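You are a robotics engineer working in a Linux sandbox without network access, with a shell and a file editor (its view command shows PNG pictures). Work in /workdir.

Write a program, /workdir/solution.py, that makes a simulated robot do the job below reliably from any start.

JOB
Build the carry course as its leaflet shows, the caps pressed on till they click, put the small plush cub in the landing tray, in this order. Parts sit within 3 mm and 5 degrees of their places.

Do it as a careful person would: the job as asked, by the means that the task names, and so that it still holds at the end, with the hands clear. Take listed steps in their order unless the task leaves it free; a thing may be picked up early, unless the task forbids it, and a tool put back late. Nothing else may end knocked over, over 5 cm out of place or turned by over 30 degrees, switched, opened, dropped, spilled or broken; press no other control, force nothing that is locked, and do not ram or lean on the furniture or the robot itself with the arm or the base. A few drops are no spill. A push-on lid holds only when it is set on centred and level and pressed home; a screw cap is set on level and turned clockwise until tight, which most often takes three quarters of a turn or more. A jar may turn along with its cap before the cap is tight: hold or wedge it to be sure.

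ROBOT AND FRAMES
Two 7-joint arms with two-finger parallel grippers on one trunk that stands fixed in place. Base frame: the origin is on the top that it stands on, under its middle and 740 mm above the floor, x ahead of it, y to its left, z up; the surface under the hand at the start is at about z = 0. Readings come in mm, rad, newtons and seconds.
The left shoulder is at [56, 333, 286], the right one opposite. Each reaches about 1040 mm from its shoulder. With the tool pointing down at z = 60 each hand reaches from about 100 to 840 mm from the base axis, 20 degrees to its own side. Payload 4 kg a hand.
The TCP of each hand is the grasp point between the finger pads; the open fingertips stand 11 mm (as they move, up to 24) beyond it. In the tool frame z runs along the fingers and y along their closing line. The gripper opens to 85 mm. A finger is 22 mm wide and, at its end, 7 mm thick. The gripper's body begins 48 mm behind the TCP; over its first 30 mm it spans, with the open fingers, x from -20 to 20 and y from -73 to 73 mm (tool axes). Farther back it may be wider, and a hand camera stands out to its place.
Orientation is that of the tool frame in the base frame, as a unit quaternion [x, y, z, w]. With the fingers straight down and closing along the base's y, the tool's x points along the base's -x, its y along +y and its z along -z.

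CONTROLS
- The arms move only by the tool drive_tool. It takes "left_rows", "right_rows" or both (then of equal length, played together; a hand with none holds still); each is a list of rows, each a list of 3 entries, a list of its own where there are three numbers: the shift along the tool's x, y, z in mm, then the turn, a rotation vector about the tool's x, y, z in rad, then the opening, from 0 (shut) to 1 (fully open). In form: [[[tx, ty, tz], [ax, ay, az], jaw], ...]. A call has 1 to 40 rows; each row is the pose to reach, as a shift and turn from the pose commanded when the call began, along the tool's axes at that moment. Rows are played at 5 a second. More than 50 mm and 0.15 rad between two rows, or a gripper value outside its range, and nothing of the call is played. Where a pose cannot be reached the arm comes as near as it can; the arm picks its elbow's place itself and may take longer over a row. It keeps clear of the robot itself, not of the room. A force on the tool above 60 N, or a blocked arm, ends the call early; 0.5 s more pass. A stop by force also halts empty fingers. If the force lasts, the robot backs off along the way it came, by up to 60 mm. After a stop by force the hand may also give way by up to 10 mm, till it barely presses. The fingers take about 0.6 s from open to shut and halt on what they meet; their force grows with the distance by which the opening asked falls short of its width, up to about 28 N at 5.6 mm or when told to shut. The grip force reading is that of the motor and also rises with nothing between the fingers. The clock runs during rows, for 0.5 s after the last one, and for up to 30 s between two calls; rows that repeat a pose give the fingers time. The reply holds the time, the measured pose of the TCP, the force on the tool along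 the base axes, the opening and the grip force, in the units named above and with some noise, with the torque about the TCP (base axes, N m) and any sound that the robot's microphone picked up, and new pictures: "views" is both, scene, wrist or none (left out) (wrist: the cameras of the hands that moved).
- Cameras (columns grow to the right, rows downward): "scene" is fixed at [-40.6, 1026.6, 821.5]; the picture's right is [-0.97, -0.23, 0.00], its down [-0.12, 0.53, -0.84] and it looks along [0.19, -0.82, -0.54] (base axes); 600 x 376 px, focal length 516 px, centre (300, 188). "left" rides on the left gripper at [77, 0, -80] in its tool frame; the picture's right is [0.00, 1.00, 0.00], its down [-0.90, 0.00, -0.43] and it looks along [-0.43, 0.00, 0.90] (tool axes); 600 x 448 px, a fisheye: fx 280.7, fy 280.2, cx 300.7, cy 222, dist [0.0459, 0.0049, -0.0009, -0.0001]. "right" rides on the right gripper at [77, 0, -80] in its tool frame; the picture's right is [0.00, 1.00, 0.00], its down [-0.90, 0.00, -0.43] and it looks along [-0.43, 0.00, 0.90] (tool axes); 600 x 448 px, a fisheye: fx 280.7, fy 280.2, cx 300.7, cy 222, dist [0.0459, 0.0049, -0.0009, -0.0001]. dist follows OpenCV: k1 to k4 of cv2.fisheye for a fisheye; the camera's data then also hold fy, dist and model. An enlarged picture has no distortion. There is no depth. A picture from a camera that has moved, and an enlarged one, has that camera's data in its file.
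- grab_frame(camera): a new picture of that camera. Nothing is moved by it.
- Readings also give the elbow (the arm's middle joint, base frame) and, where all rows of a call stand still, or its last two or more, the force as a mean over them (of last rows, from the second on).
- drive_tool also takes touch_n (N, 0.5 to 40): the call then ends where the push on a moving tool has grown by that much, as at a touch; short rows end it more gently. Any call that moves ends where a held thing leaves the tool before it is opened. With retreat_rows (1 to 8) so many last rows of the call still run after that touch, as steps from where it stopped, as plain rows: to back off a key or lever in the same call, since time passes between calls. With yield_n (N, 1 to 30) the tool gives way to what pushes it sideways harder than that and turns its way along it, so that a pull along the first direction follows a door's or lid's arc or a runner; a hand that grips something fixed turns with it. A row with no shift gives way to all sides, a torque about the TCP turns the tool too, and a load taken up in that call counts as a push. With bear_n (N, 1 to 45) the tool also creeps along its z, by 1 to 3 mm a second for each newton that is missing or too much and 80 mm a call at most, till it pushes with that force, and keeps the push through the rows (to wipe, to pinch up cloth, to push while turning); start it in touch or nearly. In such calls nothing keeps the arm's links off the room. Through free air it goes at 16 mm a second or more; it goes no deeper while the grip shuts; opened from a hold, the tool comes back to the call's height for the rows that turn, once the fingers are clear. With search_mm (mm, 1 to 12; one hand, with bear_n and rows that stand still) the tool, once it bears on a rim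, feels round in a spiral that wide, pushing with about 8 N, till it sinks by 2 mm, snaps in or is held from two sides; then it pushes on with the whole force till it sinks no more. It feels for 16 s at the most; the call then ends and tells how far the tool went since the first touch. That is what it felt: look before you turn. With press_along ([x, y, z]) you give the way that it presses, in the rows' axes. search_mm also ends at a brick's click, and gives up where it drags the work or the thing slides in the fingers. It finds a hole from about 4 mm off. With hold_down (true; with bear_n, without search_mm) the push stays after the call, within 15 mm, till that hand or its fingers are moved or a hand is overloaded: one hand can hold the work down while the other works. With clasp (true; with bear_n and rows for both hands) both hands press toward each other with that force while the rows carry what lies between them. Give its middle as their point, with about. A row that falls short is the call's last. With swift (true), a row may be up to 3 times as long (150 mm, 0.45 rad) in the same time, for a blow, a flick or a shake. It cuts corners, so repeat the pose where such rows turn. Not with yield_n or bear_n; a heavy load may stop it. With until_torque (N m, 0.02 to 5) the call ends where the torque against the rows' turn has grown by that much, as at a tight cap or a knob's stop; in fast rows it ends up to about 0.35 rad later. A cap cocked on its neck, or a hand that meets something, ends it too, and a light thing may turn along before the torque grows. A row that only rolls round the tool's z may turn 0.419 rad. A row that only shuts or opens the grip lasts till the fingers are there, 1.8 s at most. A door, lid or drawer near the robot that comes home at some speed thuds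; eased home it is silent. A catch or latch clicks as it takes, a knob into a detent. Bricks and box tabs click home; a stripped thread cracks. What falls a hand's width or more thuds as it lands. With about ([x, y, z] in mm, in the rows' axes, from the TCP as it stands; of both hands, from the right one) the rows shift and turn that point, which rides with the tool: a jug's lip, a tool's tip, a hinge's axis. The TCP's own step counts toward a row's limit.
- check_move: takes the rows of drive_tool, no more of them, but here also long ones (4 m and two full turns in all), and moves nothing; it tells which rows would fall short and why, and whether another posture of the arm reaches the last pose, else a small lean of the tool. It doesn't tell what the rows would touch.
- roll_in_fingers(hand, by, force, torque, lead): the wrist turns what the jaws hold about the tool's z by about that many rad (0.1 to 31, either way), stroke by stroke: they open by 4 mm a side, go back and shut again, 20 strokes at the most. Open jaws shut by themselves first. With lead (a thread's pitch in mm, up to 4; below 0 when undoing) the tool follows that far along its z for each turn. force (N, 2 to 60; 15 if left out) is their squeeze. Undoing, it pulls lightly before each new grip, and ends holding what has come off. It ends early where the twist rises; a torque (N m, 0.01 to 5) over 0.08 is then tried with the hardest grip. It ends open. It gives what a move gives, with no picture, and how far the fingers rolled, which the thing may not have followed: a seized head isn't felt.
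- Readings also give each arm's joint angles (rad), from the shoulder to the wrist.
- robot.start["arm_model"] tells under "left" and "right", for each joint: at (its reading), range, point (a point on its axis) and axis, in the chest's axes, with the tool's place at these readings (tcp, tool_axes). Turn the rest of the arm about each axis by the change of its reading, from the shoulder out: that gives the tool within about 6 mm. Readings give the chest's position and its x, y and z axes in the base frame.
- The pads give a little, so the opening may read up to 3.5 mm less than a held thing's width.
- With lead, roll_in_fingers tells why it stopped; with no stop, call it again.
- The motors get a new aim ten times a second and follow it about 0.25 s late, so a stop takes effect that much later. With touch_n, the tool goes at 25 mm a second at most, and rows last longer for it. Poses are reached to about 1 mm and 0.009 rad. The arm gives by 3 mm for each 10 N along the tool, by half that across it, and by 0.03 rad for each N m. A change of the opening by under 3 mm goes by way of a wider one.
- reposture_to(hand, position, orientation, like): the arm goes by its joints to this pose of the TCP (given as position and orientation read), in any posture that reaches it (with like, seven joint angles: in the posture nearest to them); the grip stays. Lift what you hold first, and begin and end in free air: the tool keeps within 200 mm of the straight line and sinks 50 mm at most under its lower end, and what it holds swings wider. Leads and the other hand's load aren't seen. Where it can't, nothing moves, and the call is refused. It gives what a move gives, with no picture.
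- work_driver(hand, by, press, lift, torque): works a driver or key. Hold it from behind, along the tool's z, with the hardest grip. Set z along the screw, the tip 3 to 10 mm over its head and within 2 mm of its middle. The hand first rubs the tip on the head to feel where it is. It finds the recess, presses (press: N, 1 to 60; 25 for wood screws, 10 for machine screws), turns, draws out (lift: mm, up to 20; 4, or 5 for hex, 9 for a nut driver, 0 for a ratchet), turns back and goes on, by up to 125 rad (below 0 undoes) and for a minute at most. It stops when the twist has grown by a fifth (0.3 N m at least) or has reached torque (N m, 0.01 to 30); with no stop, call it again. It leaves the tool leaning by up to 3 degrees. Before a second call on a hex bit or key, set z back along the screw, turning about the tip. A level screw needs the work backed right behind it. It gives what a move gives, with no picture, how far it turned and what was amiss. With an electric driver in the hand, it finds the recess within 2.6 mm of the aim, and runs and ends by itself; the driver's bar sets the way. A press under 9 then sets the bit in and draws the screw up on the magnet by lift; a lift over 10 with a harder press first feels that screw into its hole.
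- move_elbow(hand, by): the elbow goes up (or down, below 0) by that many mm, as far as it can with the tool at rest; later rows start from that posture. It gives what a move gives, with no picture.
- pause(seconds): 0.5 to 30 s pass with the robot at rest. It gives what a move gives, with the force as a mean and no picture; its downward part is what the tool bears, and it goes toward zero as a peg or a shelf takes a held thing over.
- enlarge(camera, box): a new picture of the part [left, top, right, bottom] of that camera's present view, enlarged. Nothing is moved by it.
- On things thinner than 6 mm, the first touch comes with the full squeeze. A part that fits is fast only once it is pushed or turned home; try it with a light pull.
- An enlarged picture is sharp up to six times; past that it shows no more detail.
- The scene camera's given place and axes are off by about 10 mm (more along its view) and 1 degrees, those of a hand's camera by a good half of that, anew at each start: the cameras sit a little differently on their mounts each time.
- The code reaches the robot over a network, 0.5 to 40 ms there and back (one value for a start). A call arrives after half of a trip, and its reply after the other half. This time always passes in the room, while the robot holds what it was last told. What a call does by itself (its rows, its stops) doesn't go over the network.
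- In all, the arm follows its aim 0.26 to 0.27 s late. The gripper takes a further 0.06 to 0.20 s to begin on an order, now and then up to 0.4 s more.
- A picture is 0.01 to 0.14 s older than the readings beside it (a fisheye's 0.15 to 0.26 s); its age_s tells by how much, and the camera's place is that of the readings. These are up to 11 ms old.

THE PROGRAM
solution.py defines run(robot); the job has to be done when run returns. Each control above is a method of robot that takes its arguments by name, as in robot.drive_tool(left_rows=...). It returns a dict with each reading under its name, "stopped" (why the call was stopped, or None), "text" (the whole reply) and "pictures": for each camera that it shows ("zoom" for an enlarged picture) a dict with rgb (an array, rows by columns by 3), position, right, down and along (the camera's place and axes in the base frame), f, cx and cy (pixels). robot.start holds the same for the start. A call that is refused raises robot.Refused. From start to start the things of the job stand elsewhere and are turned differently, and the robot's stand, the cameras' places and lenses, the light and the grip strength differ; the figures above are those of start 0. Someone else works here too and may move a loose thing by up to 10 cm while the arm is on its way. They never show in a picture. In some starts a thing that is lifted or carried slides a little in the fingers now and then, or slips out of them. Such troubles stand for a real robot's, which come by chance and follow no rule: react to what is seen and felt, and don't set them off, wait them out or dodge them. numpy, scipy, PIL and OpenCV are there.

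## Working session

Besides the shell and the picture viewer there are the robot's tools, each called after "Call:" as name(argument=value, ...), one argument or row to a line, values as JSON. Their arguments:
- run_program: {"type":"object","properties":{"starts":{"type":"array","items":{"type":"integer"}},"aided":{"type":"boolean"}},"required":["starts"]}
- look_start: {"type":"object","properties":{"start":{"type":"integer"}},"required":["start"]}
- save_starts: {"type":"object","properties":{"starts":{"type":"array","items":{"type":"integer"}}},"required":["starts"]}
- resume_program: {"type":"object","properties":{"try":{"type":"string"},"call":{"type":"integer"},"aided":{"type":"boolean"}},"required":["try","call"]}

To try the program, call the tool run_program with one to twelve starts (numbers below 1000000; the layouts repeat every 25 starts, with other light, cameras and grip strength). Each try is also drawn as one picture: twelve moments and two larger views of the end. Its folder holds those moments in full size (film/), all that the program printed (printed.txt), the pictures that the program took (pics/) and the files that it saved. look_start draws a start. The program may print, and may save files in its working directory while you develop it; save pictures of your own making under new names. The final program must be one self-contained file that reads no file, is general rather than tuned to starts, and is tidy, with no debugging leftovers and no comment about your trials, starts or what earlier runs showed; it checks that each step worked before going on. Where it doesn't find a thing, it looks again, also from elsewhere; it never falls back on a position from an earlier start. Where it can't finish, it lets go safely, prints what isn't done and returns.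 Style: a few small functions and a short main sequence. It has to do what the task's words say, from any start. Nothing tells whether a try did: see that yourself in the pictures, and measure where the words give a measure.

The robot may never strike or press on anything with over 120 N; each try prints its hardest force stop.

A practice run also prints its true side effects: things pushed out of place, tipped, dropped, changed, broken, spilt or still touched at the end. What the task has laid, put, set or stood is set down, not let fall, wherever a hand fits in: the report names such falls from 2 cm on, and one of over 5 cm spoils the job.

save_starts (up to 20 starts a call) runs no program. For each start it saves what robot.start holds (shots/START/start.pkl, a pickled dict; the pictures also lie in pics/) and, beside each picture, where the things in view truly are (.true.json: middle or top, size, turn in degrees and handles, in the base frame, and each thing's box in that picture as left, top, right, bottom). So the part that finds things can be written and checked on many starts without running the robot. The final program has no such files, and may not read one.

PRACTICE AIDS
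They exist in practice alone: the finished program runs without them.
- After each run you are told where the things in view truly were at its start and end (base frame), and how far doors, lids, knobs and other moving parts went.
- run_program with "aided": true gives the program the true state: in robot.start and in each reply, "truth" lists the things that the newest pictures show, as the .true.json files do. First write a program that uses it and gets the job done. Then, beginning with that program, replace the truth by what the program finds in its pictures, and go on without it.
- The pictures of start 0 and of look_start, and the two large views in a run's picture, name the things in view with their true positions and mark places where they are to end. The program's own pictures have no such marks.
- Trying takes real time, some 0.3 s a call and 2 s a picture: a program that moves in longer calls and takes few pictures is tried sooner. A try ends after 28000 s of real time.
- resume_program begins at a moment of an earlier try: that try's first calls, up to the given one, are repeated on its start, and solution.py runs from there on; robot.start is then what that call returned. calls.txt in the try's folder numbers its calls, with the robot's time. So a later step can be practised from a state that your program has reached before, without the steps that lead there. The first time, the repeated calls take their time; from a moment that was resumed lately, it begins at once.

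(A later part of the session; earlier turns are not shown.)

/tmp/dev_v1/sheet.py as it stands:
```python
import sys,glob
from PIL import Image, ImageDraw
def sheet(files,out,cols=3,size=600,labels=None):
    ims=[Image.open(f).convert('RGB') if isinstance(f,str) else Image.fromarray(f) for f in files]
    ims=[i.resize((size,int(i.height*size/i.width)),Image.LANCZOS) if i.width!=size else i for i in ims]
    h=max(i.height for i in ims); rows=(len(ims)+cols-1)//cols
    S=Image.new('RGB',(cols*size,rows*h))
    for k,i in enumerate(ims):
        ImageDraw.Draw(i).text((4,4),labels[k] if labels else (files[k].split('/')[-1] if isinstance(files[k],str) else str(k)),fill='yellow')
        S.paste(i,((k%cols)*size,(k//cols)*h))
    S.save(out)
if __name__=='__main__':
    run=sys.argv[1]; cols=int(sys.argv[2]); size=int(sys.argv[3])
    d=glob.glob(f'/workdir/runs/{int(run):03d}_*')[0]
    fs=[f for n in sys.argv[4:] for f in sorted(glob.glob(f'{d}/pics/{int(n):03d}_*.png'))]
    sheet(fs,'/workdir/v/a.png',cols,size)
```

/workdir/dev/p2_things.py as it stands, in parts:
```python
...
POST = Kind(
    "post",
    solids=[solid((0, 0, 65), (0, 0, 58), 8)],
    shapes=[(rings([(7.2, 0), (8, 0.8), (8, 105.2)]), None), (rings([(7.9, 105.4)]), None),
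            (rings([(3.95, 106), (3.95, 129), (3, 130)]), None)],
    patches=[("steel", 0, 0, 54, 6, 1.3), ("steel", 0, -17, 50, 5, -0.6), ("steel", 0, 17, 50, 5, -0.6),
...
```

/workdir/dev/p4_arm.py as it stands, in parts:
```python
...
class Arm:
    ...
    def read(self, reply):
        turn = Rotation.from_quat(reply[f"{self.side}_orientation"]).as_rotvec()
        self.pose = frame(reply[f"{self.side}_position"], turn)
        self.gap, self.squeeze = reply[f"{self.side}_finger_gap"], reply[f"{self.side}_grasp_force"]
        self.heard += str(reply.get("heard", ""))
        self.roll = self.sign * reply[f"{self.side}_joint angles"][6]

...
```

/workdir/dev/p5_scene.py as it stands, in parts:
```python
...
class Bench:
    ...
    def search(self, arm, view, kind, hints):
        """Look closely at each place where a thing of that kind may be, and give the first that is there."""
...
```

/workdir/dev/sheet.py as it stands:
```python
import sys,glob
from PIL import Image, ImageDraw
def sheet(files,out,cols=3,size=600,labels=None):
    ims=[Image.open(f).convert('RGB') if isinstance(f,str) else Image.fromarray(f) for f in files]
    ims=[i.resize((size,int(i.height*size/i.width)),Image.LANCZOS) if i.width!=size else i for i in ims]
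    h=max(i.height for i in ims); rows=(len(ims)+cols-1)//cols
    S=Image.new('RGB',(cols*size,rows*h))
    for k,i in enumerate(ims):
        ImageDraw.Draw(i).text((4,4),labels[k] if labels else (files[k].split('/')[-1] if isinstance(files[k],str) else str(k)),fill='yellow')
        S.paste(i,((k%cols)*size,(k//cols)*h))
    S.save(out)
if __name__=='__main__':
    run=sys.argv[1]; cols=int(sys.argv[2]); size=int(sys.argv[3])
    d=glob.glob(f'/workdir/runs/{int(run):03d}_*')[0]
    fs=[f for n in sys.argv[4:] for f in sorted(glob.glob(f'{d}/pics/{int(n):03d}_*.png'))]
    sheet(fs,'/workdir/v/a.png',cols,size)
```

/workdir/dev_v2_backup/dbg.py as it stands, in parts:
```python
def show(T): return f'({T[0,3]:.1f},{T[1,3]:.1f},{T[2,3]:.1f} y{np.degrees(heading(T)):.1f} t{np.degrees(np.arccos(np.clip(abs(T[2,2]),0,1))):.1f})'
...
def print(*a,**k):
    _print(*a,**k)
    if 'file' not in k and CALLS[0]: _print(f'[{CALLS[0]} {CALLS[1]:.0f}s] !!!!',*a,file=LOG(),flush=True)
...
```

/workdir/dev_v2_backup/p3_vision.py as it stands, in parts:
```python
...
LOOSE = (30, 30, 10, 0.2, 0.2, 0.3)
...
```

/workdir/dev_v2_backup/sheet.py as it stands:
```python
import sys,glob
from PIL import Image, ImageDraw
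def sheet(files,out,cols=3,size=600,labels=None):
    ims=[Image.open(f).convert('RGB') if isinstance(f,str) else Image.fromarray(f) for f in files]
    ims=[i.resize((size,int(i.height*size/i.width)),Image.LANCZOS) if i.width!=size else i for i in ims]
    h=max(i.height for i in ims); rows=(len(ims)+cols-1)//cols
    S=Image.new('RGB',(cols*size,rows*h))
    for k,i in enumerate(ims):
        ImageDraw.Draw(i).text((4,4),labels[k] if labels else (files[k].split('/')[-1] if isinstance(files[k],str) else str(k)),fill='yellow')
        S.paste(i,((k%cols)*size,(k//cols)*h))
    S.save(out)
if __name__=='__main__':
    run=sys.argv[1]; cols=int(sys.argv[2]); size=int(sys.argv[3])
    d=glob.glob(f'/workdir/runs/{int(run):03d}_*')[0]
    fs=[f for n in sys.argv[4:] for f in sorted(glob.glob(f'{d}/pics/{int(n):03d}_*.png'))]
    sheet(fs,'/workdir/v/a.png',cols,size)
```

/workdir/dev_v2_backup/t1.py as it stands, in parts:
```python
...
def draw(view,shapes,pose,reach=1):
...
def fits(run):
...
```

```bash
cd /workdir; for s in 52 53 56 51; do echo "=== $s"; sed -n '/DROPPED/,$p' runs/020_start$s/log.txt | grep -E "DROP|!!!|located|chosen|shove|gripped|seated|measure" | cut -c1-150 | head -42; done
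```

```text
=== 52
[86 121s] DROPPED post (412.3,198.3,74.6 y97.5 t0.1) None
[87 122s] !!!! the post is not in the fingers; trying again
[106 144s] located post (401.0,323.2,2.8 y90.0 t0.3) 0.79 (401.1,322.6,4.0 y90.0 t0.0) 0.74
[107 144s] chosen left 0.58 (401.1,322.6,100.0 y150.0 t0.0) (379.0,0.3,112.0 y120.1 t0.0) 38
[113 151s] measure post (401.1,322.6,4.0 y90.0 t0.0) -> (401.2,322.3,4.0 y90.0 t0.0) 0.87
[117 158s] measure post (401.2,322.3,4.0 y90.0 t0.0) -> (401.1,322.2,4.0 y90.0 t0.0) 0.8
[118 159s] gripped (400.9,322.0,100.1 y150.0 t0.1) 15.5 33.0 0.26
[124 166s] measure post (378.2,-0.8,106.9 y59.9 t0.1) -> (378.8,0.3,106.7 y59.9 t0.3) 0.84
[130 178s] measure post (379.0,0.3,16.0 y60.1 t0.0) -> (378.6,1.7,16.2 y60.1 t0.8) 0.78
[130 178s] seated (378.6,1.7,16.2 y60.1 t0.8)
[146 196s] located post (500.2,118.7,7.9 y-148.5 t80.8) 0.83 (414.0,59.2,8.0 y34.6 t90.0) 0.49
[147 196s] chosen left 22.79 (300.5,391.8,26.6 y-89.9 t44.0) (272.3,16.3,112.6 y60.1 t46.0) 38
[148 196s] chosen left 26.32 (433.4,77.8,43.4 y31.5 t9.2) (300.5,378.2,30.5 y-89.9 t0.0) 38
[155 208s] measure post (500.2,118.7,7.9 y-148.5 t80.8) -> (501.3,118.9,7.9 y-148.5 t80.8) 0.73
[159 214s] measure post (501.3,118.9,7.9 y-148.5 t80.8) -> (499.2,118.1,7.9 y-148.5 t80.8) 0.9
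[160 216s] gripped (435.1,77.8,43.6 y31.6 t9.3) 15.5 32.9 -0.86
[164 221s] measure post (503.5,120.9,107.6 y-148.5 t80.9) -> (504.2,120.7,107.0 y-148.3 t80.9) 0.85
[165 230s] DROPPED post (297.8,291.6,83.7 y83.1 t89.7) None
[186 257s] located post (317.0,388.2,9.8 y-99.6 t84.2) 0.55 (295.1,285.1,8.0 y80.3 t90.0) 0.32
[187 257s] chosen left 10.8 (301.2,294.5,29.6 y-99.6 t38.2) (254.3,-4.9,112.6 y30.1 t46.0) 38
[193 266s] measure post (317.0,388.2,9.8 y-99.6 t84.2) -> (315.2,386.9,9.8 y-101.1 t84.2) 0.42
[197 273s] measure post (315.2,386.9,9.8 y-101.1 t84.2) -> (316.8,388.7,9.8 y-103.4 t84.2) 0.42
[198 274s] gripped (296.4,293.9,30.1 y-101.1 t38.3) 16.1 33.1 2.22
[206 289s] measure post (262.4,-0.3,105.5 y30.2 t0.2) -> (225.7,-23.8,89.1 y29.7 t23.1) 0.42
[212 301s] measure post (263.0,0.2,16.0 y30.1 t0.0) -> (262.6,-0.1,13.2 y30.1 t0.3) 0.14
[212 301s] seated None
[212 301s] !!!! the post does not sit in its place; trying again
[281 376s] located post (59.9,137.3,9.3 y47.9 t89.7) 0.74 (59.5,137.8,8.0 y47.7 t90.0) 0.73
[281 376s] shove inf (69.4,185.9,28.8 y-0.0 t0.0) (124.4,185.9,28.8 y-0.0 t0.0)
[281 376s] !!!! no hand can get at the post; trying again
[297 394s] located post (60.4,138.8,8.8 y47.3 t89.2) 0.9 (58.0,137.0,8.0 y47.6 t90.0) 0.72
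[297 394s] shove inf (68.0,185.0,28.8 y-0.0 t0.0) (123.0,185.0,28.8 y-0.0 t0.0)
[297 394s] !!!! no hand can get at the post; trying again
[311 410s] located post (60.0,138.7,8.4 y47.4 t89.4) 0.9 (57.6,136.5,8.0 y47.7 t90.0) 0.76
[311 410s] shove inf (67.6,184.6,28.8 y-0.0 t0.0) (122.6,184.6,28.8 y-0.0 t0.0)
[311 410s] !!!! no hand can get at the post; trying again
[325 425s] located post (60.3,138.7,8.6 y47.3 t89.2) 0.9 (57.6,136.4,8.0 y47.7 t90.0) 0.76
[325 425s] shove inf (67.6,184.5,28.8 y-0.0 t0.0) (122.6,184.5,28.8 y-0.0 t0.0)
[325 425s] !!!! no hand can get at the post; trying again
[339 442s] located post (60.4,138.8,8.7 y47.3 t89.3) 0.89 (57.6,136.5,8.0 y47.7 t90.0) 0.76
[339 442s] shove inf (67.6,184.6,28.8 y-0.0 t0.0) (122.6,184.6,28.8 y-0.0 t0.0)
[339 442s] !!!! no hand can get at the post; trying again
=== 53
[88 124s] DROPPED post (277.7,-0.9,106.0 y119.8 t0.0) None
[89 125s] !!!! the post is not in the fingers; trying again
[108 145s] located post (299.0,324.2,4.9 y89.7 t2.1) 0.5 (301.3,321.7,4.0 y89.7 t0.0) 0.54
[109 145s] chosen left 1.52 (301.3,321.7,100.0 y149.7 t0.0) (277.7,-0.9,112.0 y119.8 t0.0) 38
[115 152s] measure post (301.3,321.7,4.0 y89.7 t0.0) -> (299.7,321.3,4.0 y89.7 t0.0) 0.86
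[119 159s] measure post (299.7,321.3,4.0 y89.7 t0.0) -> (299.7,321.4,4.0 y89.7 t0.0) 0.78
[120 160s] gripped (298.6,322.9,99.8 y149.7 t0.3) 15.5 38.1 -0.75
[126 167s] measure post (280.0,-0.7,105.4 y59.5 t0.3) -> (279.0,-0.6,104.5 y59.5 t0.2) 0.89
[133 180s] measure post (277.7,-0.9,16.0 y59.8 t0.0) -> (277.0,-0.1,16.6 y59.8 t0.6) 0.85
[133 180s] seated (277.0,-0.1,16.6 y59.8 t0.6)
[151 198s] located post (579.5,217.1,11.9 y96.6 t6.7) 0.64 (615.4,206.1,0.0 y96.0 t0.0) 0.32
[154 198s] chosen left 16.77 (584.0,221.1,70.1 y96.6 t31.7) (165.9,6.7,73.9 y59.8 t36.0) 38
[161 209s] measure post (579.5,217.1,11.9 y96.6 t6.7) -> (583.4,220.3,11.9 y96.6 t6.7) 0.07
[161 209s] !!!! the post is no longer where it was; trying again
[182 236s] located post (564.8,212.1,10.4 y95.9 t28.1) 0.91 (615.2,206.1,0.0 y96.0 t0.0) 0.32
[183 236s] chosen left 3.56 (206.6,299.4,98.4 y179.8 t24.0) (164.6,-5.3,114.4 y119.8 t24.0) 38
[184 236s] chosen left 8.5 (603.6,222.4,100.0 y-20.6 t18.6) (209.2,299.4,97.9 y179.8 t36.0) 38
[191 252s] measure post (564.8,212.1,10.4 y95.9 t28.1) -> (563.6,206.5,10.4 y96.0 t28.1) 0.08
[191 252s] !!!! the post is no longer where it was; trying again
[212 279s] located post (575.7,216.6,5.8 y96.8 t9.0) 0.65 (614.8,205.9,0.0 y96.0 t0.0) 0.3
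[215 279s] chosen left 16.34 (583.4,221.8,63.5 y96.8 t33.0) (165.9,6.7,73.9 y59.8 t36.0) 38
[222 292s] measure post (575.7,216.6,5.8 y96.8 t9.0) -> (581.3,222.2,5.8 y96.7 t9.0) 0.07
[222 292s] !!!! the post is no longer where it was; trying again
[243 319s] located post (578.1,216.9,12.0 y96.7 t7.5) 0.67 (615.3,206.4,0.0 y96.0 t0.0) 0.3
[246 319s] chosen left 16.66 (583.9,221.3,70.0 y96.7 t32.1) (165.9,6.7,73.9 y59.8 t36.0) 38
[253 330s] measure post (578.1,216.9,12.0 y96.7 t7.5) -> (583.6,222.0,12.0 y96.6 t7.5) 0.08
[253 330s] !!!! the post is no longer where it was; trying again
[276 359s] located post (554.5,208.4,10.4 y97.3 t19.7) 0.69 (573.8,215.2,12.0 y96.7 t7.5) 0.53
[279 359s] chosen left 18.14 (579.6,219.8,70.0 y96.7 t32.2) (165.9,6.7,73.9 y59.8 t36.0) 38
[286 371s] measure post (573.8,215.2,12.0 y96.7 t7.5) -> (575.8,221.3,12.0 y96.5 t7.5) 0.04
[286 371s] !!!! the post is no longer where it was; trying again
[307 399s] located post (552.2,207.6,8.3 y97.4 t20.9) 0.67 (571.2,214.0,12.0 y96.7 t7.5) 0.5
[310 399s] chosen left 18.83 (576.9,218.5,70.0 y96.7 t32.2) (165.9,6.7,73.9 y59.8 t36.0) 38
[317 411s] measure post (571.2,214.0,12.0 y96.7 t7.5) -> (571.5,218.6,12.0 y96.5 t7.5) 0.05
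[317 411s] !!!! the post is no longer where it was; trying again
[338 439s] located post (577.2,216.1,16.6 y96.6 t7.4) 0.67 (613.5,205.3,0.0 y96.0 t0.0) 0.29
[341 439s] chosen left 17.27 (582.8,220.6,74.6 y96.6 t32.1) (165.9,6.7,73.9 y59.8 t36.0) 38
[348 452s] measure post (577.2,216.1,16.6 y96.6 t7.4) -> (582.6,222.0,16.6 y96.6 t7.4) 0.11
[348 452s] !!!! the post is no longer where it was; trying again
[371 481s] located post (554.1,208.6,12.2 y97.4 t20.4) 0.69 (572.9,214.8,16.6 y96.7 t7.4) 0.44
[372 481s] chosen left 3.56 (206.6,299.4,98.4 y179.8 t24.0) (164.6,-5.3,114.4 y119.8 t24.0) 38
[373 481s] chosen left 3.56 (206.6,299.4,98.4 y179.8 t24.0) (164.6,-5.3,114.4 y119.8 t24.0) 38
=== 56
[87 122s] DROPPED post (377.5,0.0,106.0 y119.9 t0.0) None
[88 123s] !!!! the post is not in the fingers; trying again
[107 143s] located post (400.4,322.5,4.0 y89.9 t0.3) 0.79 (400.3,322.1,4.0 y89.9 t0.0) 0.79
[108 143s] chosen left 0.58 (400.3,322.1,100.0 y149.9 t0.0) (377.5,0.0,112.0 y119.9 t0.0) 38
[114 150s] measure post (400.3,322.1,4.0 y89.9 t0.0) -> (399.7,322.2,4.0 y89.9 t0.0) 0.82
[118 156s] measure post (399.7,322.2,4.0 y89.9 t0.0) -> (399.9,322.0,4.0 y89.9 t0.0) 0.8
[119 158s] gripped (399.8,322.2,100.5 y150.0 t0.2) 15.5 34.9 -0.15
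[125 164s] measure post (375.1,-0.3,105.7 y59.8 t0.1) -> (373.8,0.4,105.6 y59.8 t0.6) 0.89
[131 176s] measure post (377.5,0.0,16.0 y59.9 t0.0) -> (379.1,-2.2,13.7 y59.9 t1.8) 0.73
[131 176s] seated (379.1,-2.2,13.7 y59.9 t1.8)
[131 176s] !!!! the post does not sit in its place; trying again
[146 194s] located post (378.3,0.2,15.4 y59.9 t0.3) 0.73 (378.0,0.1,16.0 y59.9 t0.0) 0.75
[151 204s] chosen right 0.43 (378.0,0.1,112.0 y179.9 t0.0) (378.2,0.7,112.0 y-120.0 t0.0) 38
[157 209s] measure post (378.0,0.1,16.0 y59.9 t0.0) -> (379.2,0.6,16.0 y59.9 t0.0) 0.75
[161 216s] measure post (379.2,0.6,16.0 y59.9 t0.0) -> (379.0,1.1,16.0 y59.9 t0.0) 0.77
[162 217s] gripped (380.2,0.5,112.3 y-180.0 t0.1) 15.5 34.5 0.56
[167 223s] measure post (378.2,0.7,16.0 y120.0 t0.0) -> (376.2,0.3,16.6 y120.0 t1.3) 0.81
[167 223s] seated (376.2,0.3,16.6 y120.0 t1.3)
[199 264s] located post (441.8,23.7,6.5 y-78.4 t88.8) 0.71 (441.9,22.8,8.0 y-78.4 t90.0) 0.74
[199 264s] shove inf (430.2,-55.2,28.8 y30.0 t0.0) (477.9,-27.7,28.8 y30.0 t0.0)
[199 264s] !!!! no hand can get at the post; trying again
[233 306s] located post (462.9,-80.8,11.0 y101.5 t88.2) 0.62 (463.3,-80.9,8.0 y101.7 t90.0) 0.59
[238 317s] chosen left 42.99 (441.3,25.5,26.6 y101.7 t44.0) (245.4,-9.0,124.6 y29.9 t46.0) 26
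[244 324s] measure post (463.3,-80.9,8.0 y101.7 t90.0) -> (462.0,-80.4,8.0 y101.6 t90.0) 0.72
[248 331s] measure post (462.0,-80.4,8.0 y101.6 t90.0) -> (461.9,-79.8,8.0 y101.6 t90.0) 0.75
[249 332s] gripped (439.6,25.9,27.5 y101.8 t44.0) 15.9 35.0 0.52
[251 340s] DROPPED post (262.9,-2.7,108.9 y33.1 t4.1) None
[252 341s] !!!! the post is not in the fingers; trying again
[279 377s] located post (258.3,0.4,7.3 y30.0 t4.4) 0.41 (259.5,3.8,16.0 y29.9 t0.0) 0.32
[367 493s] located post (259.3,3.2,11.0 y29.9 t3.2) 0.46 (260.6,2.7,16.0 y29.9 t0.0) 0.32
[370 499s] chosen right 0.63 (257.3,8.2,106.8 y179.9 t3.2) (262.2,0.8,112.0 y-120.0 t0.0) 38
[376 504s] measure post (259.3,3.2,11.0 y29.9 t3.2) -> (261.2,4.2,11.0 y29.9 t3.2) 0.25
[376 504s] !!!! the post is no longer where it was; trying again
[407 548s] located post (260.9,2.8,6.5 y29.9 t3.4) 0.36 (259.4,3.9,16.0 y29.9 t0.0) 0.29
[417 558s] located post (261.8,-1.8,13.1 y30.0 t8.3) 0.41 (259.4,2.4,11.0 y29.9 t3.2) 0.3
[479 629s] located post (263.8,-3.5,5.5 y29.9 t9.0) 0.48 (259.2,1.8,11.0 y29.9 t3.2) 0.32
[482 636s] chosen right 0.92 (255.5,9.1,100.3 y149.7 t9.0) (262.2,0.8,112.0 y-120.0 t0.0) 38
[488 641s] measure post (263.8,-3.5,5.5 y29.9 t9.0) -> (262.7,-3.5,5.5 y29.9 t9.0) 0.54
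[492 648s] measure post (262.7,-3.5,5.5 y29.9 t9.0) -> (261.1,-2.5,5.5 y29.9 t9.0) 0.58
[493 649s] gripped (256.6,9.8,100.9 y149.3 t9.1) 15.8 34.9 0.71
[499 657s] measure post (262.1,1.4,105.6 y119.9 t0.1) -> (256.2,-10.6,106.8 y119.7 t9.4) 0.65
[505 669s] measure post (262.2,0.8,16.0 y120.0 t0.0) -> (263.1,0.6,16.0 y120.0 t1.4) 0.29
=== 51
[86 119s] DROPPED post (413.7,167.2,79.7 y101.2 t0.2) None
[87 120s] !!!! the post is not in the fingers; trying again
[106 140s] located post (400.8,323.4,2.1 y90.1 t0.2) 0.81 (400.8,322.9,4.0 y90.1 t0.0) 0.79
[107 140s] chosen left 0.58 (400.8,322.9,100.0 y90.1 t0.0) (378.2,0.2,112.0 y119.9 t0.0) 38
[113 148s] measure post (400.8,322.9,4.0 y90.1 t0.0) -> (400.0,322.2,4.0 y90.1 t0.0) 0.82
[117 154s] measure post (400.0,322.2,4.0 y90.1 t0.0) -> (400.0,322.1,4.0 y90.1 t0.0) 0.78
[118 156s] gripped (400.1,322.8,100.3 y90.2 t0.1) 16.0 19.9 -0.09
[124 162s] measure post (378.8,-0.8,107.4 y119.8 t0.1) -> (378.6,-0.2,107.0 y119.8 t0.3) 0.89
[130 174s] measure post (378.2,0.2,16.0 y119.9 t0.0) -> (377.9,1.0,15.6 y119.9 t0.2) 0.84
[130 174s] seated (377.9,1.0,15.6 y119.9 t0.2)
[146 190s] located post (513.5,118.9,9.3 y-118.7 t89.9) 0.8 (513.6,118.3,8.0 y-118.7 t90.0) 0.76
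[151 201s] chosen right 25.3 (120.3,126.3,26.6 y149.9 t44.0) (246.8,8.4,92.6 y-29.7 t46.0) 38
[152 201s] chosen right 15.72 (473.7,45.5,30.5 y-118.7 t0.0) (114.8,127.5,30.5 y150.3 t0.0) 38
[158 207s] measure post (513.6,118.3,8.0 y-118.7 t90.0) -> (513.2,118.1,8.0 y-118.4 t90.0) 0.88
[162 214s] measure post (513.2,118.1,8.0 y-118.4 t90.0) -> (513.2,118.2,8.0 y-118.3 t90.0) 0.88
[163 215s] gripped (474.1,45.2,30.3 y-118.2 t0.3) 15.8 19.4 0.2
[164 217s] !!!! the post is not in the fingers; trying again
[185 247s] located post (513.6,118.0,8.7 y-118.0 t90.0) 0.8 (513.7,117.7,8.0 y-118.0 t90.0) 0.8
[190 259s] chosen right 25.3 (120.3,126.3,26.6 y149.9 t44.0) (246.8,8.4,92.6 y-29.7 t46.0) 38
[191 259s] chosen right 15.82 (474.7,44.4,30.5 y-118.0 t0.0) (114.8,127.5,30.5 y150.3 t0.0) 38
[197 267s] measure post (513.7,117.7,8.0 y-118.0 t90.0) -> (513.6,117.7,8.0 y-117.7 t90.0) 0.87
[201 274s] measure post (513.6,117.7,8.0 y-117.7 t90.0) -> (513.2,117.6,8.0 y-117.7 t90.0) 0.88
[202 275s] gripped (474.9,44.4,30.5 y-117.6 t0.1) 15.6 20.0 0.06
[206 280s] measure post (513.3,117.1,108.3 y-117.7 t89.9) -> (513.7,116.5,107.3 y-117.6 t89.9) 0.79
[207 284s] DROPPED post (278.0,121.1,117.7 y171.5 t90.0) thud
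[270 364s] located post (275.4,122.1,-2.9 y169.9 t83.2) 0.47 (276.6,122.4,8.0 y170.2 t90.0) 0.44
[275 375s] chosen right 22.59 (183.1,138.6,27.0 y169.9 t37.2) (246.8,8.4,112.6 y-29.7 t46.0) 38
[281 382s] measure post (275.4,122.1,-2.9 y169.9 t83.2) -> (278.4,123.3,-2.9 y171.1 t83.2) 0.57
[285 388s] measure post (278.4,123.3,-2.9 y171.1 t83.2) -> (275.6,125.4,-2.9 y172.0 t83.2) 0.56
[285 388s] !!!! the post is no longer where it was; trying again
[354 473s] located post (274.8,123.3,3.6 y171.1 t89.6) 0.43 (276.2,122.7,8.0 y170.6 t90.0) 0.43
[362 481s] located post (276.6,121.8,2.8 y169.6 t84.6) 0.53 (275.7,121.6,-2.9 y169.5 t83.2) 0.5
[367 492s] chosen right 22.71 (183.6,138.7,27.0 y169.5 t37.2) (246.8,8.4,112.6 y-29.7 t46.0) 38
[373 498s] measure post (275.7,121.6,-2.9 y169.5 t83.2) -> (278.6,123.4,-2.9 y171.1 t83.2) 0.62
[377 505s] measure post (278.6,123.4,-2.9 y171.1 t83.2) -> (276.0,125.6,-2.9 y172.0 t83.2) 0.52
[377 505s] !!!! the post is no longer where it was; trying again
[446 589s] located post (275.6,122.1,-1.8 y169.8 t82.2) 0.5 (276.0,123.0,8.0 y170.8 t90.0) 0.4
[451 600s] chosen right 17.61 (183.9,138.7,29.7 y169.8 t36.2) (246.8,8.4,112.6 y-29.7 t46.0) 38
[457 607s] measure post (275.6,122.1,-1.8 y169.8 t82.2) -> (278.3,123.8,-1.8 y171.3 t82.2) 0.63
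[461 614s] measure post (278.3,123.8,-1.8 y171.3 t82.2) -> (276.0,125.3,-1.8 y172.0 t82.2) 0.54
[462 615s] gripped (186.3,137.9,30.0 y171.4 t36.3) 15.6 19.6 -0.09
[469 627s] measure post (262.4,-0.8,105.8 y-29.7 t0.1) -> (232.2,18.0,111.5 y-29.7 t22.4) 0.82
```

```bash
cd /workdir; cat > dev/t8.py <<'EOF'
exec(open('dev/t1.py').read())
ims=[];lab=[]
for run,k in (('020_start50',2),('020_start55',2),('020_start52',3),('020_start53',3),('020_start56',2)):
    F=[e for e in fits(run) if e['kind']=='post' and len(e['pics'])==2 and len(e['guesses'])>5 and tuple(e['slack'])==LOOSE][:k]
    for e in F:
        V=e['views'](); ims.append(draw(V[0],POST.shapes,e['out'][0])); lab.append(f"{run} {e['call']} {show(e['out'][0])} {e['out'][1]:.2f}")
sheet(ims,'v/a.png',4,450,lab)
EOF
python3 dev/t8.py
```

```text
(no output)
```

View /workdir/v/a.png

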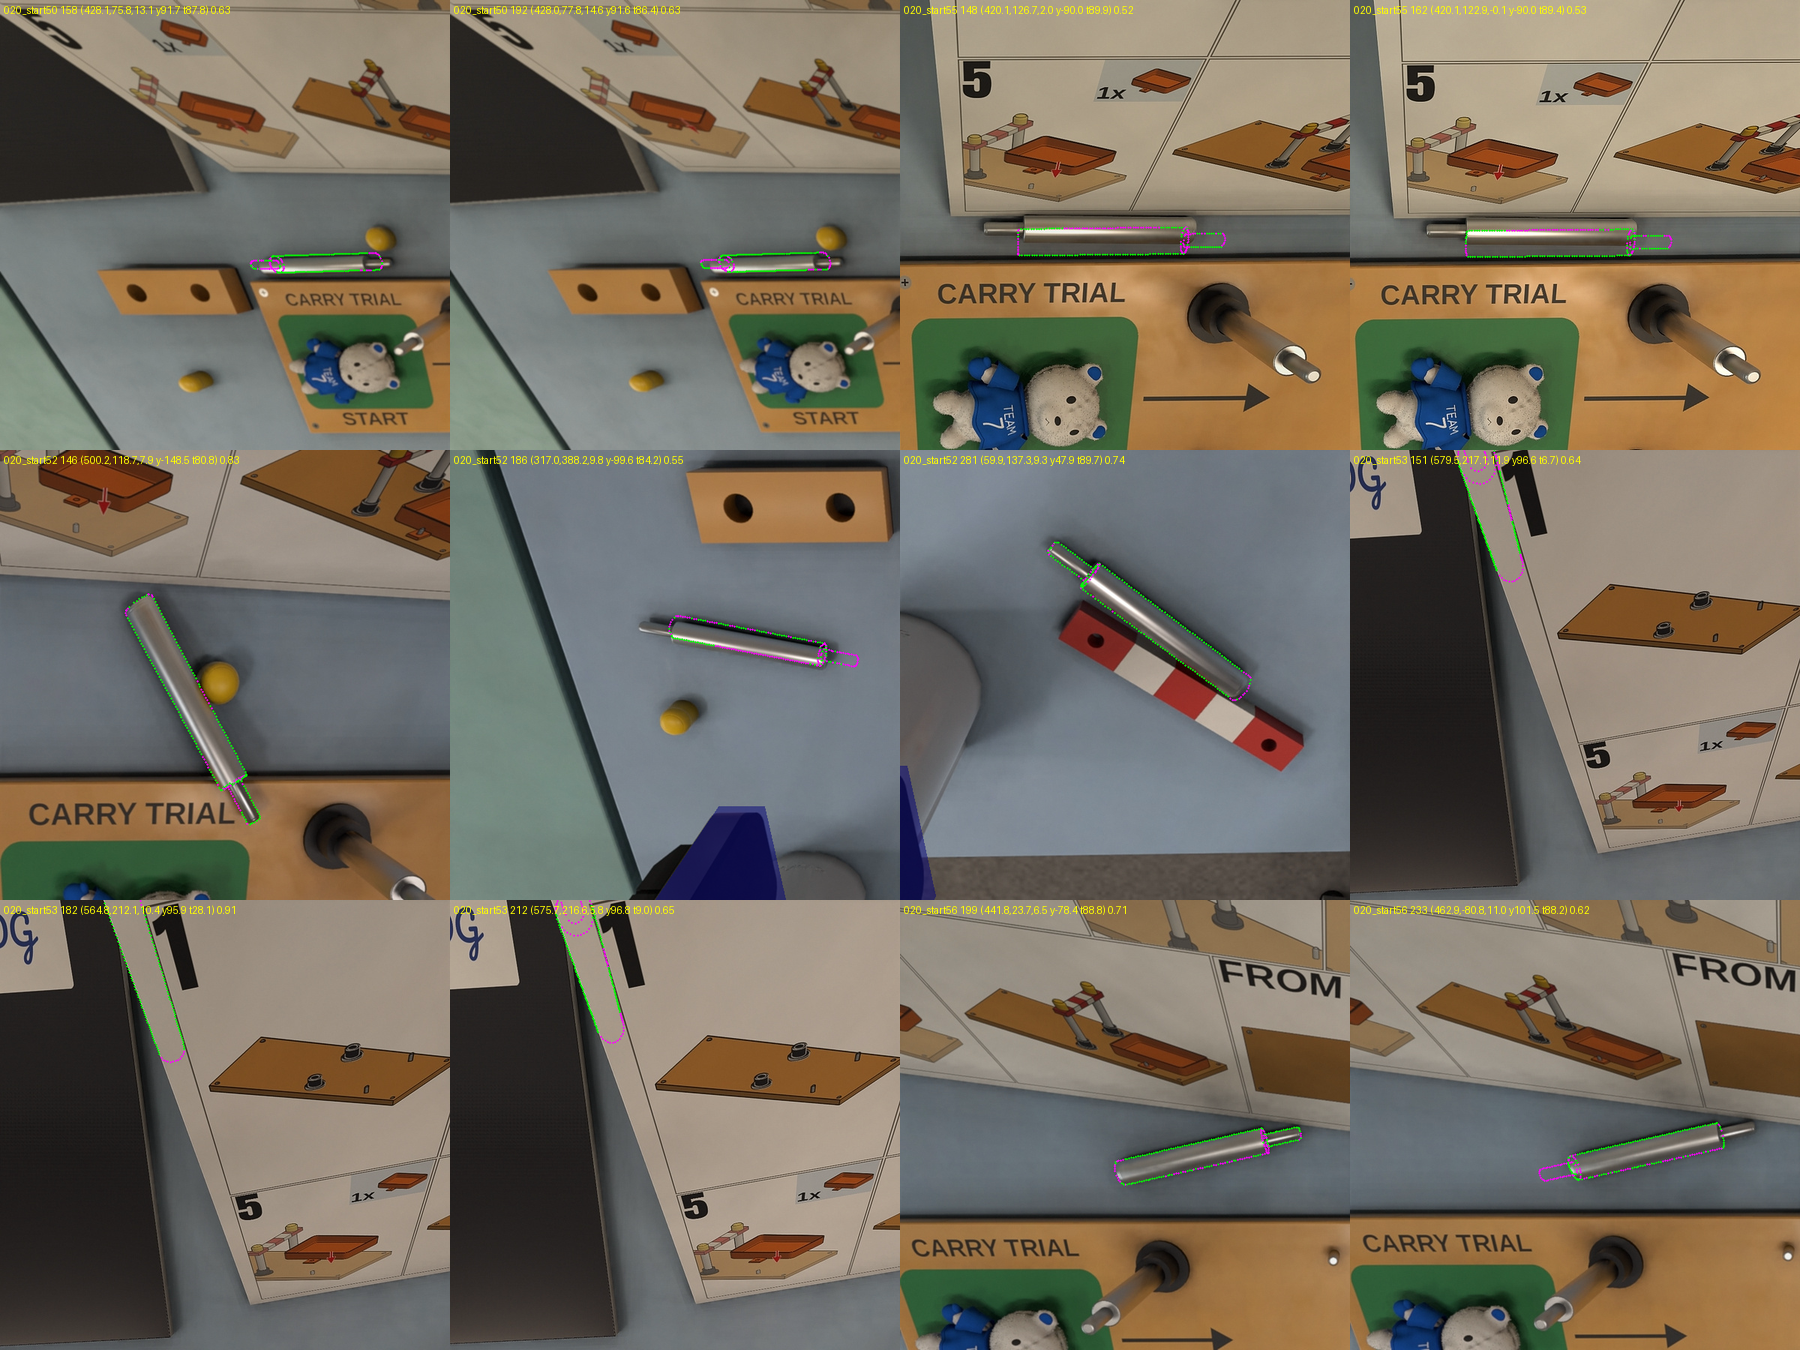

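```bash
cd /workdir; cat > dev/slips.py <<'EOF'
import re,glob,sys
for f in sorted(glob.glob('/workdir/runs/*/log.txt')):
    if len(sys.argv)>1 and not any(a in f for a in sys.argv[1:]): continue
    L=open(f).read().split('\n'); out=[]
    for i,l in enumerate(L):
        if 'gripped' in l:
            for m in L[i+1:i+8]:
                if '!!!!' in m or 'DROPPED' in m: out.append(m[m.index(']')+2:][:32]); break
                g=re.search(r'measure (\w+) \(([-\d.]+),([-\d.]+),([-\d.]+) y\S+ t([\d.]+)\) -> \(([-\d.]+),([-\d.]+),([-\d.]+) y\S+ t([\d.]+)\)',m)
                if g:
                    v=[float(x) for x in g.groups()[1:]]
                    out.append(f'{g[1][:3]} {v[6]-v[2]:.0f}/{v[7]-v[3]:.0f}'); break
    print(f.split('/')[-2],' | '.join(out)[:230])
EOF
python3 dev/slips.py; cat runs/009_start4/printed.txt | head -40
```

```text
014_start25 pos -0/0 | pos -0/0 | cro -3/0 | cap -0/0 | cap 0/1 | tra 0/1 | !!!! The course is built and the
014_start29 pos -0/0 | pos 0/0 | cro 0/-0
014_start34 pos -0/0 | pos -0/0
014_start36 pos -1/0 | pos 0/0 | cro 0/0
015_start30 pos -1/0 | pos 0/-0 | cro -0/0 | cap 1/1 | cap -0/0 | tra -1/1 | !!!! The course is built and the
015_start54 pos -0/0 | pos 0/0 | cro 0/0 | cap 0/0 | cap 0/0 | tra -1/1 | !!!! The course is built and the
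015_start59 pos -0/0 | pos -0/0 | cro 0/0 | cap 0/0 | cap 1/0 | tra -1/1 | !!!! The course is built and the
015_start61 pos -1/0 | pos -0/0 | cro 0/0 | cap 1/1
016_start1 
017_start1 
018_start27 !!!! the post is not in the fing
018_start28 pos -0/0 | pos -0/0 | cro 0/0 | cap -0/0 | cap -0/0 | tra -2/0 | !!!! The course is built and the
018_start31 pos -1/0 | pos 0/-0 | cro 0/0 | cap 0/0 | cap 0/0 | tra 0/1 | !!!! The course is built and the
018_start32 pos -14/12 | pos -0/0 | pos -1/0 | pos -1/0 | pos -4/0 | !!!! the post is not in the fing | !!!! the right hand met somethin
018_start33 pos -0/0 | pos -0/0 | cro -0/0 | cap 0/0 | cap 0/0 | tra -1/1 | !!!! The course is built and the
018_start35 pos -1/0 | pos 0/0 | cro -0/0 | cap 0/0 | cap 0/0 | tra -4/0 | !!!! The course is built and the
018_start37 pos 0/0 | pos 0/0 | cro -2/0 | cap 0/0 | cap 1/1 | tra -3/1 | !!!! The course is built and the
018_start38 pos -1/1 | pos 0/0 | cro 1/0 | cap -2/2 | cap 2/1 | tra -0/1 | !!!! The course is built and the
018_start39 pos -0/0 | pos -17/0 | cro 0/0 | cap -0/1 | cap 0/1 | tra -3/1 | !!!! The course is built and the
018_start40 pos -11/17 | pos -17/16
018_start41 pos -1/0 | pos -0/0 | cro -0/0 | cap 0/1 | cap 0/1 | tra -1/0 | !!!! The course is built and the
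018_start86 pos -0/0 | pos -0/0 | cro 0/0 | cap 1/1 | !!!! the cap is not in the finge
020_start50 DROPPED post (411.5,197.9,74.3 y | pos -0/0
020_start51 DROPPED post (413.7,167.2,79.7 y | pos -0/0 | !!!! the post is not in the fing | pos -1/0 | pos 6/22
020_start52 DROPPED post (412.3,198.3,74.6 y | pos -0/0 | pos -1/0 | pos -16/23
020_start53 DROPPED post (277.7,-0.9,106.0 y | pos -1/-0
020_start55 DROPPED post (377.2,-0.5,106.0 y | pos 0/0
020_start56 DROPPED post (377.5,0.0,106.0 y1 | pos -0/0 | pos 1/1 | DROPPED post (262.9,-2.7,108.9 y | pos 1/9 | pos -1/0 | !!!! the left arm did not get th | !!!! the post is not in the fing
[7 20s] sight board (325.2,5.9,0.0 y0.2 t0.0) 0.59
[9 22s] sight leaflet (516.0,-9.0,0.0 y2.0 t0.0) 1
[24 40s] calibrated right (320.8,0.1,0.0 y-0.1 t0.0) 0.89 [9.61, 5.37, -5.55, 2.98, -2.89, 6.0, -2.31] [1.45, 1.54, 1.62]
[31 54s] sight board (330.5,1.9,0.0 y0.2 t0.0) 0.49
[31 54s] sight board (331.6,21.4,0.0 y0.3 t0.0) 0.23
[31 54s] sight board (331.6,-7.8,0.0 y0.3 t0.0) 0.25
[31 54s] sight board (331.5,34.7,0.0 y0.3 t0.0) 0.18
[31 54s] sight board (331.8,-37.4,0.0 y0.4 t0.0) 0.18
[31 54s] sight board (331.9,-61.4,0.0 y0.3 t0.0) 0.17
[46 73s] calibrated left (320.0,0.3,0.0 y-0.3 t0.0) 0.85 [2.27, 4.49, -8.56, -8.96, -11.63, 4.68, -2.32] [1.26, 1.33, 1.42]
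[51 80s] sight post holder (400.6,294.6,0.0 y90.0 t0.0) 0.76
[53 81s] sight leaflet (516.0,-30.0,0.0 y2.0 t0.0) 1
[53 81s] sight crossbar (258.7,327.4,0.0 y177.1 t0.0) 0.88
[53 81s] sight cap (450.6,292.9,0.0 y-4.9 t0.0) 0.9
[53 81s] sight cap (404.0,387.1,0.0 y-1.2 t0.0) 1.0
[53 81s] sight cub (321.0,126.0,16.0 y96.0 t0.0) 1
[53 81s] offers [('right', 46, np.float64(1.8)), ('left', 59, np.float64(0.6))]
[54 81s] chosen left 0.57 (400.6,262.6,100.0 y90.0 t0.0) (378.0,0.0,112.0 y119.7 t0.0) 38
[59 91s] measure post (400.6,262.6,4.0 y90.0 t0.0) -> (400.0,262.4,4.0 y95.5 t0.0) 0.45
[62 96s]    drive left {'touch_n': 4} [400.7, 263.4, 99.1] F [0.3, 0.2, 0.3] gap 38.1  
[64 97s] measure post (400.0,262.4,4.0 y90.0 t0.0) -> (399.8,261.9,4.0 y97.2 t0.0) 0.28
[65 98s] gripped (400.6,263.2,99.1 y90.0 t0.2) 15.8 -0.79
[70 104s] measure post (377.7,0.9,64.5 y119.6 t0.1) -> (378.9,-1.9,63.8 y119.6 t0.8) 0.8
[71 106s] entry (376.3,3.0,112.0 y119.6 t0.7) (376.1,2.8,139.0 y119.5 t0.6)
[72 108s]    drive left {'touch_n': 3} [376.1, 3.2, 111.1] F [-0.6, 0.5, 0.5] gap 15.8 row 2 (left hand): the force on the tool changed by as much as was as 
[76 112s] measure post (378.0,0.0,16.0 y119.7 t0.0) -> (377.9,0.0,15.1 y119.7 t0.0) 0.76
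[76 112s] seated (377.9,0.0,15.1 y119.7 t0.0)
[81 118s] sight leaflet (516.0,-30.0,0.0 y2.0 t0.0) 1
[81 118s] sight crossbar (258.7,327.4,0.0 y177.2 t0.0) 0.88
[81 118s] sight cap (450.4,293.0,0.0 y-3.2 t0.0) 0.86
[81 118s] sight cap (404.1,387.3,0.0 y2.2 t0.0) 1.0
[81 118s] sight cub (321.0,126.0,16.0 y96.0 t0.0) 1
[81 118s] offers [('right', 27, np.float64(2.6)), ('left', 60, np.float64(0.6))]
[82 118s] chosen left 0.57 (400.6,326.6,100.0 y180.0 t0.0) (262.0,0.5,112.0 y119.7 t0.0) 38
[87 126s] measure post (400.6,326.6,4.0 y90.0 t0.0) -> (400.0,326.9,4.0 y88.2 t0.0) 0.25
[92 134s]    drive left {'touch_n': 4} [400.6, 328.0, 97.8] F [-0.8, 0.0, 0.0] gap 38.6  
[94 135s] measure post (400.0,326.9,4.0 y90.0 t0.0) -> (400.4,326.3,4.0 y85.3 t0.0) 0.25
[95 136s] gripped (400.9,324.9,98.0 y-180.0 t0.7) 16.0 1.35
[100 142s] measure post (263.2,-3.7,75.2 y29.6 t0.7) -> (262.1,-3.3,69.8 y29.6 t2.9) 0.4
the left arm did not get through: None; trying again
```

```bash
cd /workdir; for r in 009_start4 012_start4 013_start1 013_start5 013_start7 013_start8 009_start2 009_start6; do echo == $r; grep -E "gripped|trying|left the tool|thud" runs/$r/printed.txt runs/$r/log.txt -h 2>/dev/null | cut -c1-150 | head -14; done; sed -n '/gripped/,$p' runs/009_start4/printed.txt | sed -n '15,30p' | cut -c1-170; grep -A12 "gripped" runs/018_start39/log.txt | sed -n 14,28p | cut -c1-170; cat runs/009_start4/calls.txt | sed -n 95,108p | cut -c1-250
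```

```text
== 009_start4
[65 98s] gripped (400.6,263.2,99.1 y90.0 t0.2) 15.8 -0.79
[95 136s] gripped (400.9,324.9,98.0 y-180.0 t0.7) 16.0 1.35
the left arm did not get through: None; trying again
== 012_start4
== 013_start1
[81 112s] gripped (463.2,102.4,26.5 y45.1 t0.3) 20.6 20.4 0.72
[83 116s]    drive left {} [427.2, 51.5, 138.7] F [0.5, 0.8, -0.1] gap 51.4  thud
[83 116s] dropped cap (433.5,60.0,103.4 y34.4 t0.2) None thud
[101 138s] gripped (327.4,365.9,28.3 y-164.8 t0.3) 20.6 21.0 -0.46
[121 160s] gripped (262.6,300.5,27.3 y160.9 t12.0) 21.9 21.0 -0.49
[141 186s] gripped (322.9,110.3,48.8 y101.9 t0.2) 23.7 3.3 -3.53
== 013_start5
[77 105s] gripped (86.0,176.4,30.9 y120.0 t23.9) 20.7 22.4 0.42
== 013_start7
[79 110s] gripped (443.5,97.4,27.6 y179.9 t0.2) 20.9 22.1 -0.04
[81 115s]    drive left {} [378.5, -1.2, 199.7] F [-0.4, -0.6, 0.0] gap 50.6  thud
[81 115s] dropped cap (378.6,0.5,172.0 y-60.1 t0.0) None thud
[101 137s] gripped (458.9,243.1,29.5 y179.9 t36.0) 21.1 23.0 -1.07
[103 140s]    drive left {} [479.1, 241.0, 187.1] F [0.3, 0.2, 0.3] gap 51.3  thud
[103 140s] dropped cap (469.4,242.9,123.7 y0.1 t0.1) None thud
== 013_start8
[77 110s] gripped (342.8,258.9,28.2 y135.2 t0.2) 20.8 22.4 0.2
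[79 113s]    drive left {} [368.9, 204.4, 143.8] F [0.6, 0.1, 0.2] gap 50.7  thud
[79 113s] dropped cap (356.8,232.9,103.6 y-0.2 t0.2) None thud
[97 137s] gripped (300.9,309.3,29.3 y-119.9 t12.1) 21.3 22.3 0.38
[99 142s]    drive left {} [322.5, 117.2, 173.6] F [1.3, -0.9, 1.3] gap 50.6  thud
[99 142s] dropped cap (324.9,137.8,139.8 y-70.7 t0.1) None thud
[118 163s] gripped (218.6,311.6,27.7 y-72.0 t35.9) 21.9 22.4 -0.27
[120 169s]    drive left {} [311.9, 0.1, 199.6] F [-0.2, 0.4, -0.5] gap 50.7  thud
[120 169s] dropped crossbar (319.8,0.4,172.0 y-0.1 t0.0) None thud
[137 193s] gripped (319.3,111.0,49.2 y95.9 t0.3) 23.9 3.2 -1.3
== 009_start2
[66 98s] gripped (400.6,257.7,99.6 y89.8 t0.2) 15.9 -0.94
[95 135s] gripped (399.7,322.3,100.2 y149.9 t0.2) 15.6 -0.07
[136 188s] gripped (66.0,160.0,28.1 y-118.6 t12.2) 21.9 0.84
[167 232s] gripped (439.0,108.2,30.6 y-179.7 t11.7) 20.8 0.34
[195 265s] gripped (244.2,403.9,31.6 y-145.2 t11.7) 20.8 -0.04
[234 316s] gripped (328.2,-431.0,32.9 y157.7 t0.1) 2.6 0.78
[281 377s] gripped (318.7,118.9,47.0 y-84.0 t0.3) 8.5 -0.05
== 009_start6
the post is not between the fingers; trying again
[83 126s] gripped (400.6,259.7,101.7 y89.8 t0.1) 15.9 0.06
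[119 172s] gripped (400.1,324.9,100.0 y149.6 t0.4) 15.6 0.42
[152 218s] gripped (228.9,329.3,25.0 y-83.8 t0.2) 22.0 -0.74
[181 261s] gripped (324.1,255.8,27.5 y-97.2 t0.3) 20.9 -0.12
[211 297s] gripped (361.0,400.8,28.5 y120.3 t0.3) 20.7 0.32
[243 341s] gripped (354.2,-340.3,33.9 y-79.4 t0.2) 3.1 0.17
[274 387s] gripped (318.0,119.1,45.3 y-83.8 t0.3) 8.8 -0.72
[92 134s]    drive left {'touch_n': 4} [400.6, 328.0, 97.8] F [-0.8, 0.0, 0.0] gap 38.6  
[94 135s] measure post (400.0,326.9,4.0 y90.0 t0.0) -> (400.4,326.3,4.0 y85.3 t0.0) 0.25
[95 136s] gripped (400.9,324.9,98.0 y-180.0 t0.7) 16.0 1.35
[100 142s] measure post (263.2,-3.7,75.2 y29.6 t0.7) -> (262.1,-3.3,69.8 y29.6 t2.9) 0.4
the left arm did not get through: None; trying again
Stopped: the left arm did not get through: None. Not done: post, crossbar, cap, cap, tray, cub
--
[118 156s] gripped (398.7,321.3,100.9 y-180.0 t0.2) 15.9 42.8 -0.21
[122 164s]    drive left {'touch_n': 8} [262.8, 2.2, 164.1] F [0.2, -0.3, -0.8] gap 15.9  
[124 165s] measure post (263.2,1.9,67.2 y29.9 t0.2) -> (263.5,0.3,50.0 y29.9 t0.3) 0.84
[125 167s]    drive left {'touch_n': 6} [262.9, 3.0, 158.3] F [0.2, 0.1, 0.2] gap 15.9  
[126 168s] entry (261.3,1.7,130.5 y120.1 t0.4) (261.6,1.0,158.1 y120.1 t0.3)
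[127 171s]    drive left {'touch_n': 6} [261.2, 1.6, 129.7] F [-0.4, -0.6, 0.2] gap 15.9 row 13 (left hand): the force on the tool changed by as much as was a 
[131 176s] measure post (261.3,-0.5,16.0 y29.9 t0.0) -> (260.5,-0.3,16.5 y29.9 t0.6) 0.8
[131 176s] seated (260.5,-0.3,16.5 y29.9 t0.6)
[137 182s] sight crossbar (228.4,283.2,0.0 y168.0 t0.0)
[137 182s] sight cap (283.4,429.1,0.0 y-0.0 t0.0)
[137 182s] sight cub (321.0,126.0,16.0 y96.0 t0.0)
[139 185s]   first crossbar (228.4,283.2,0.0 y168.0 t0.0) (225.6,283.8,-2.9 y168.2 t4.1) 0.76
[143 189s] located crossbar (228.2,281.7,1.6 y168.1 t1.0) 0.91 (227.3,281.9,0.0 y168.1 t0.0) 0.89
--
95 135.8 s drive_tool
96 138.0 s drive_tool
97 138.0 s check_move
98 140.9 s drive_tool
99 142.1 s drive_tool
100 142.1 s enlarge
101 143.2 s drive_tool
```

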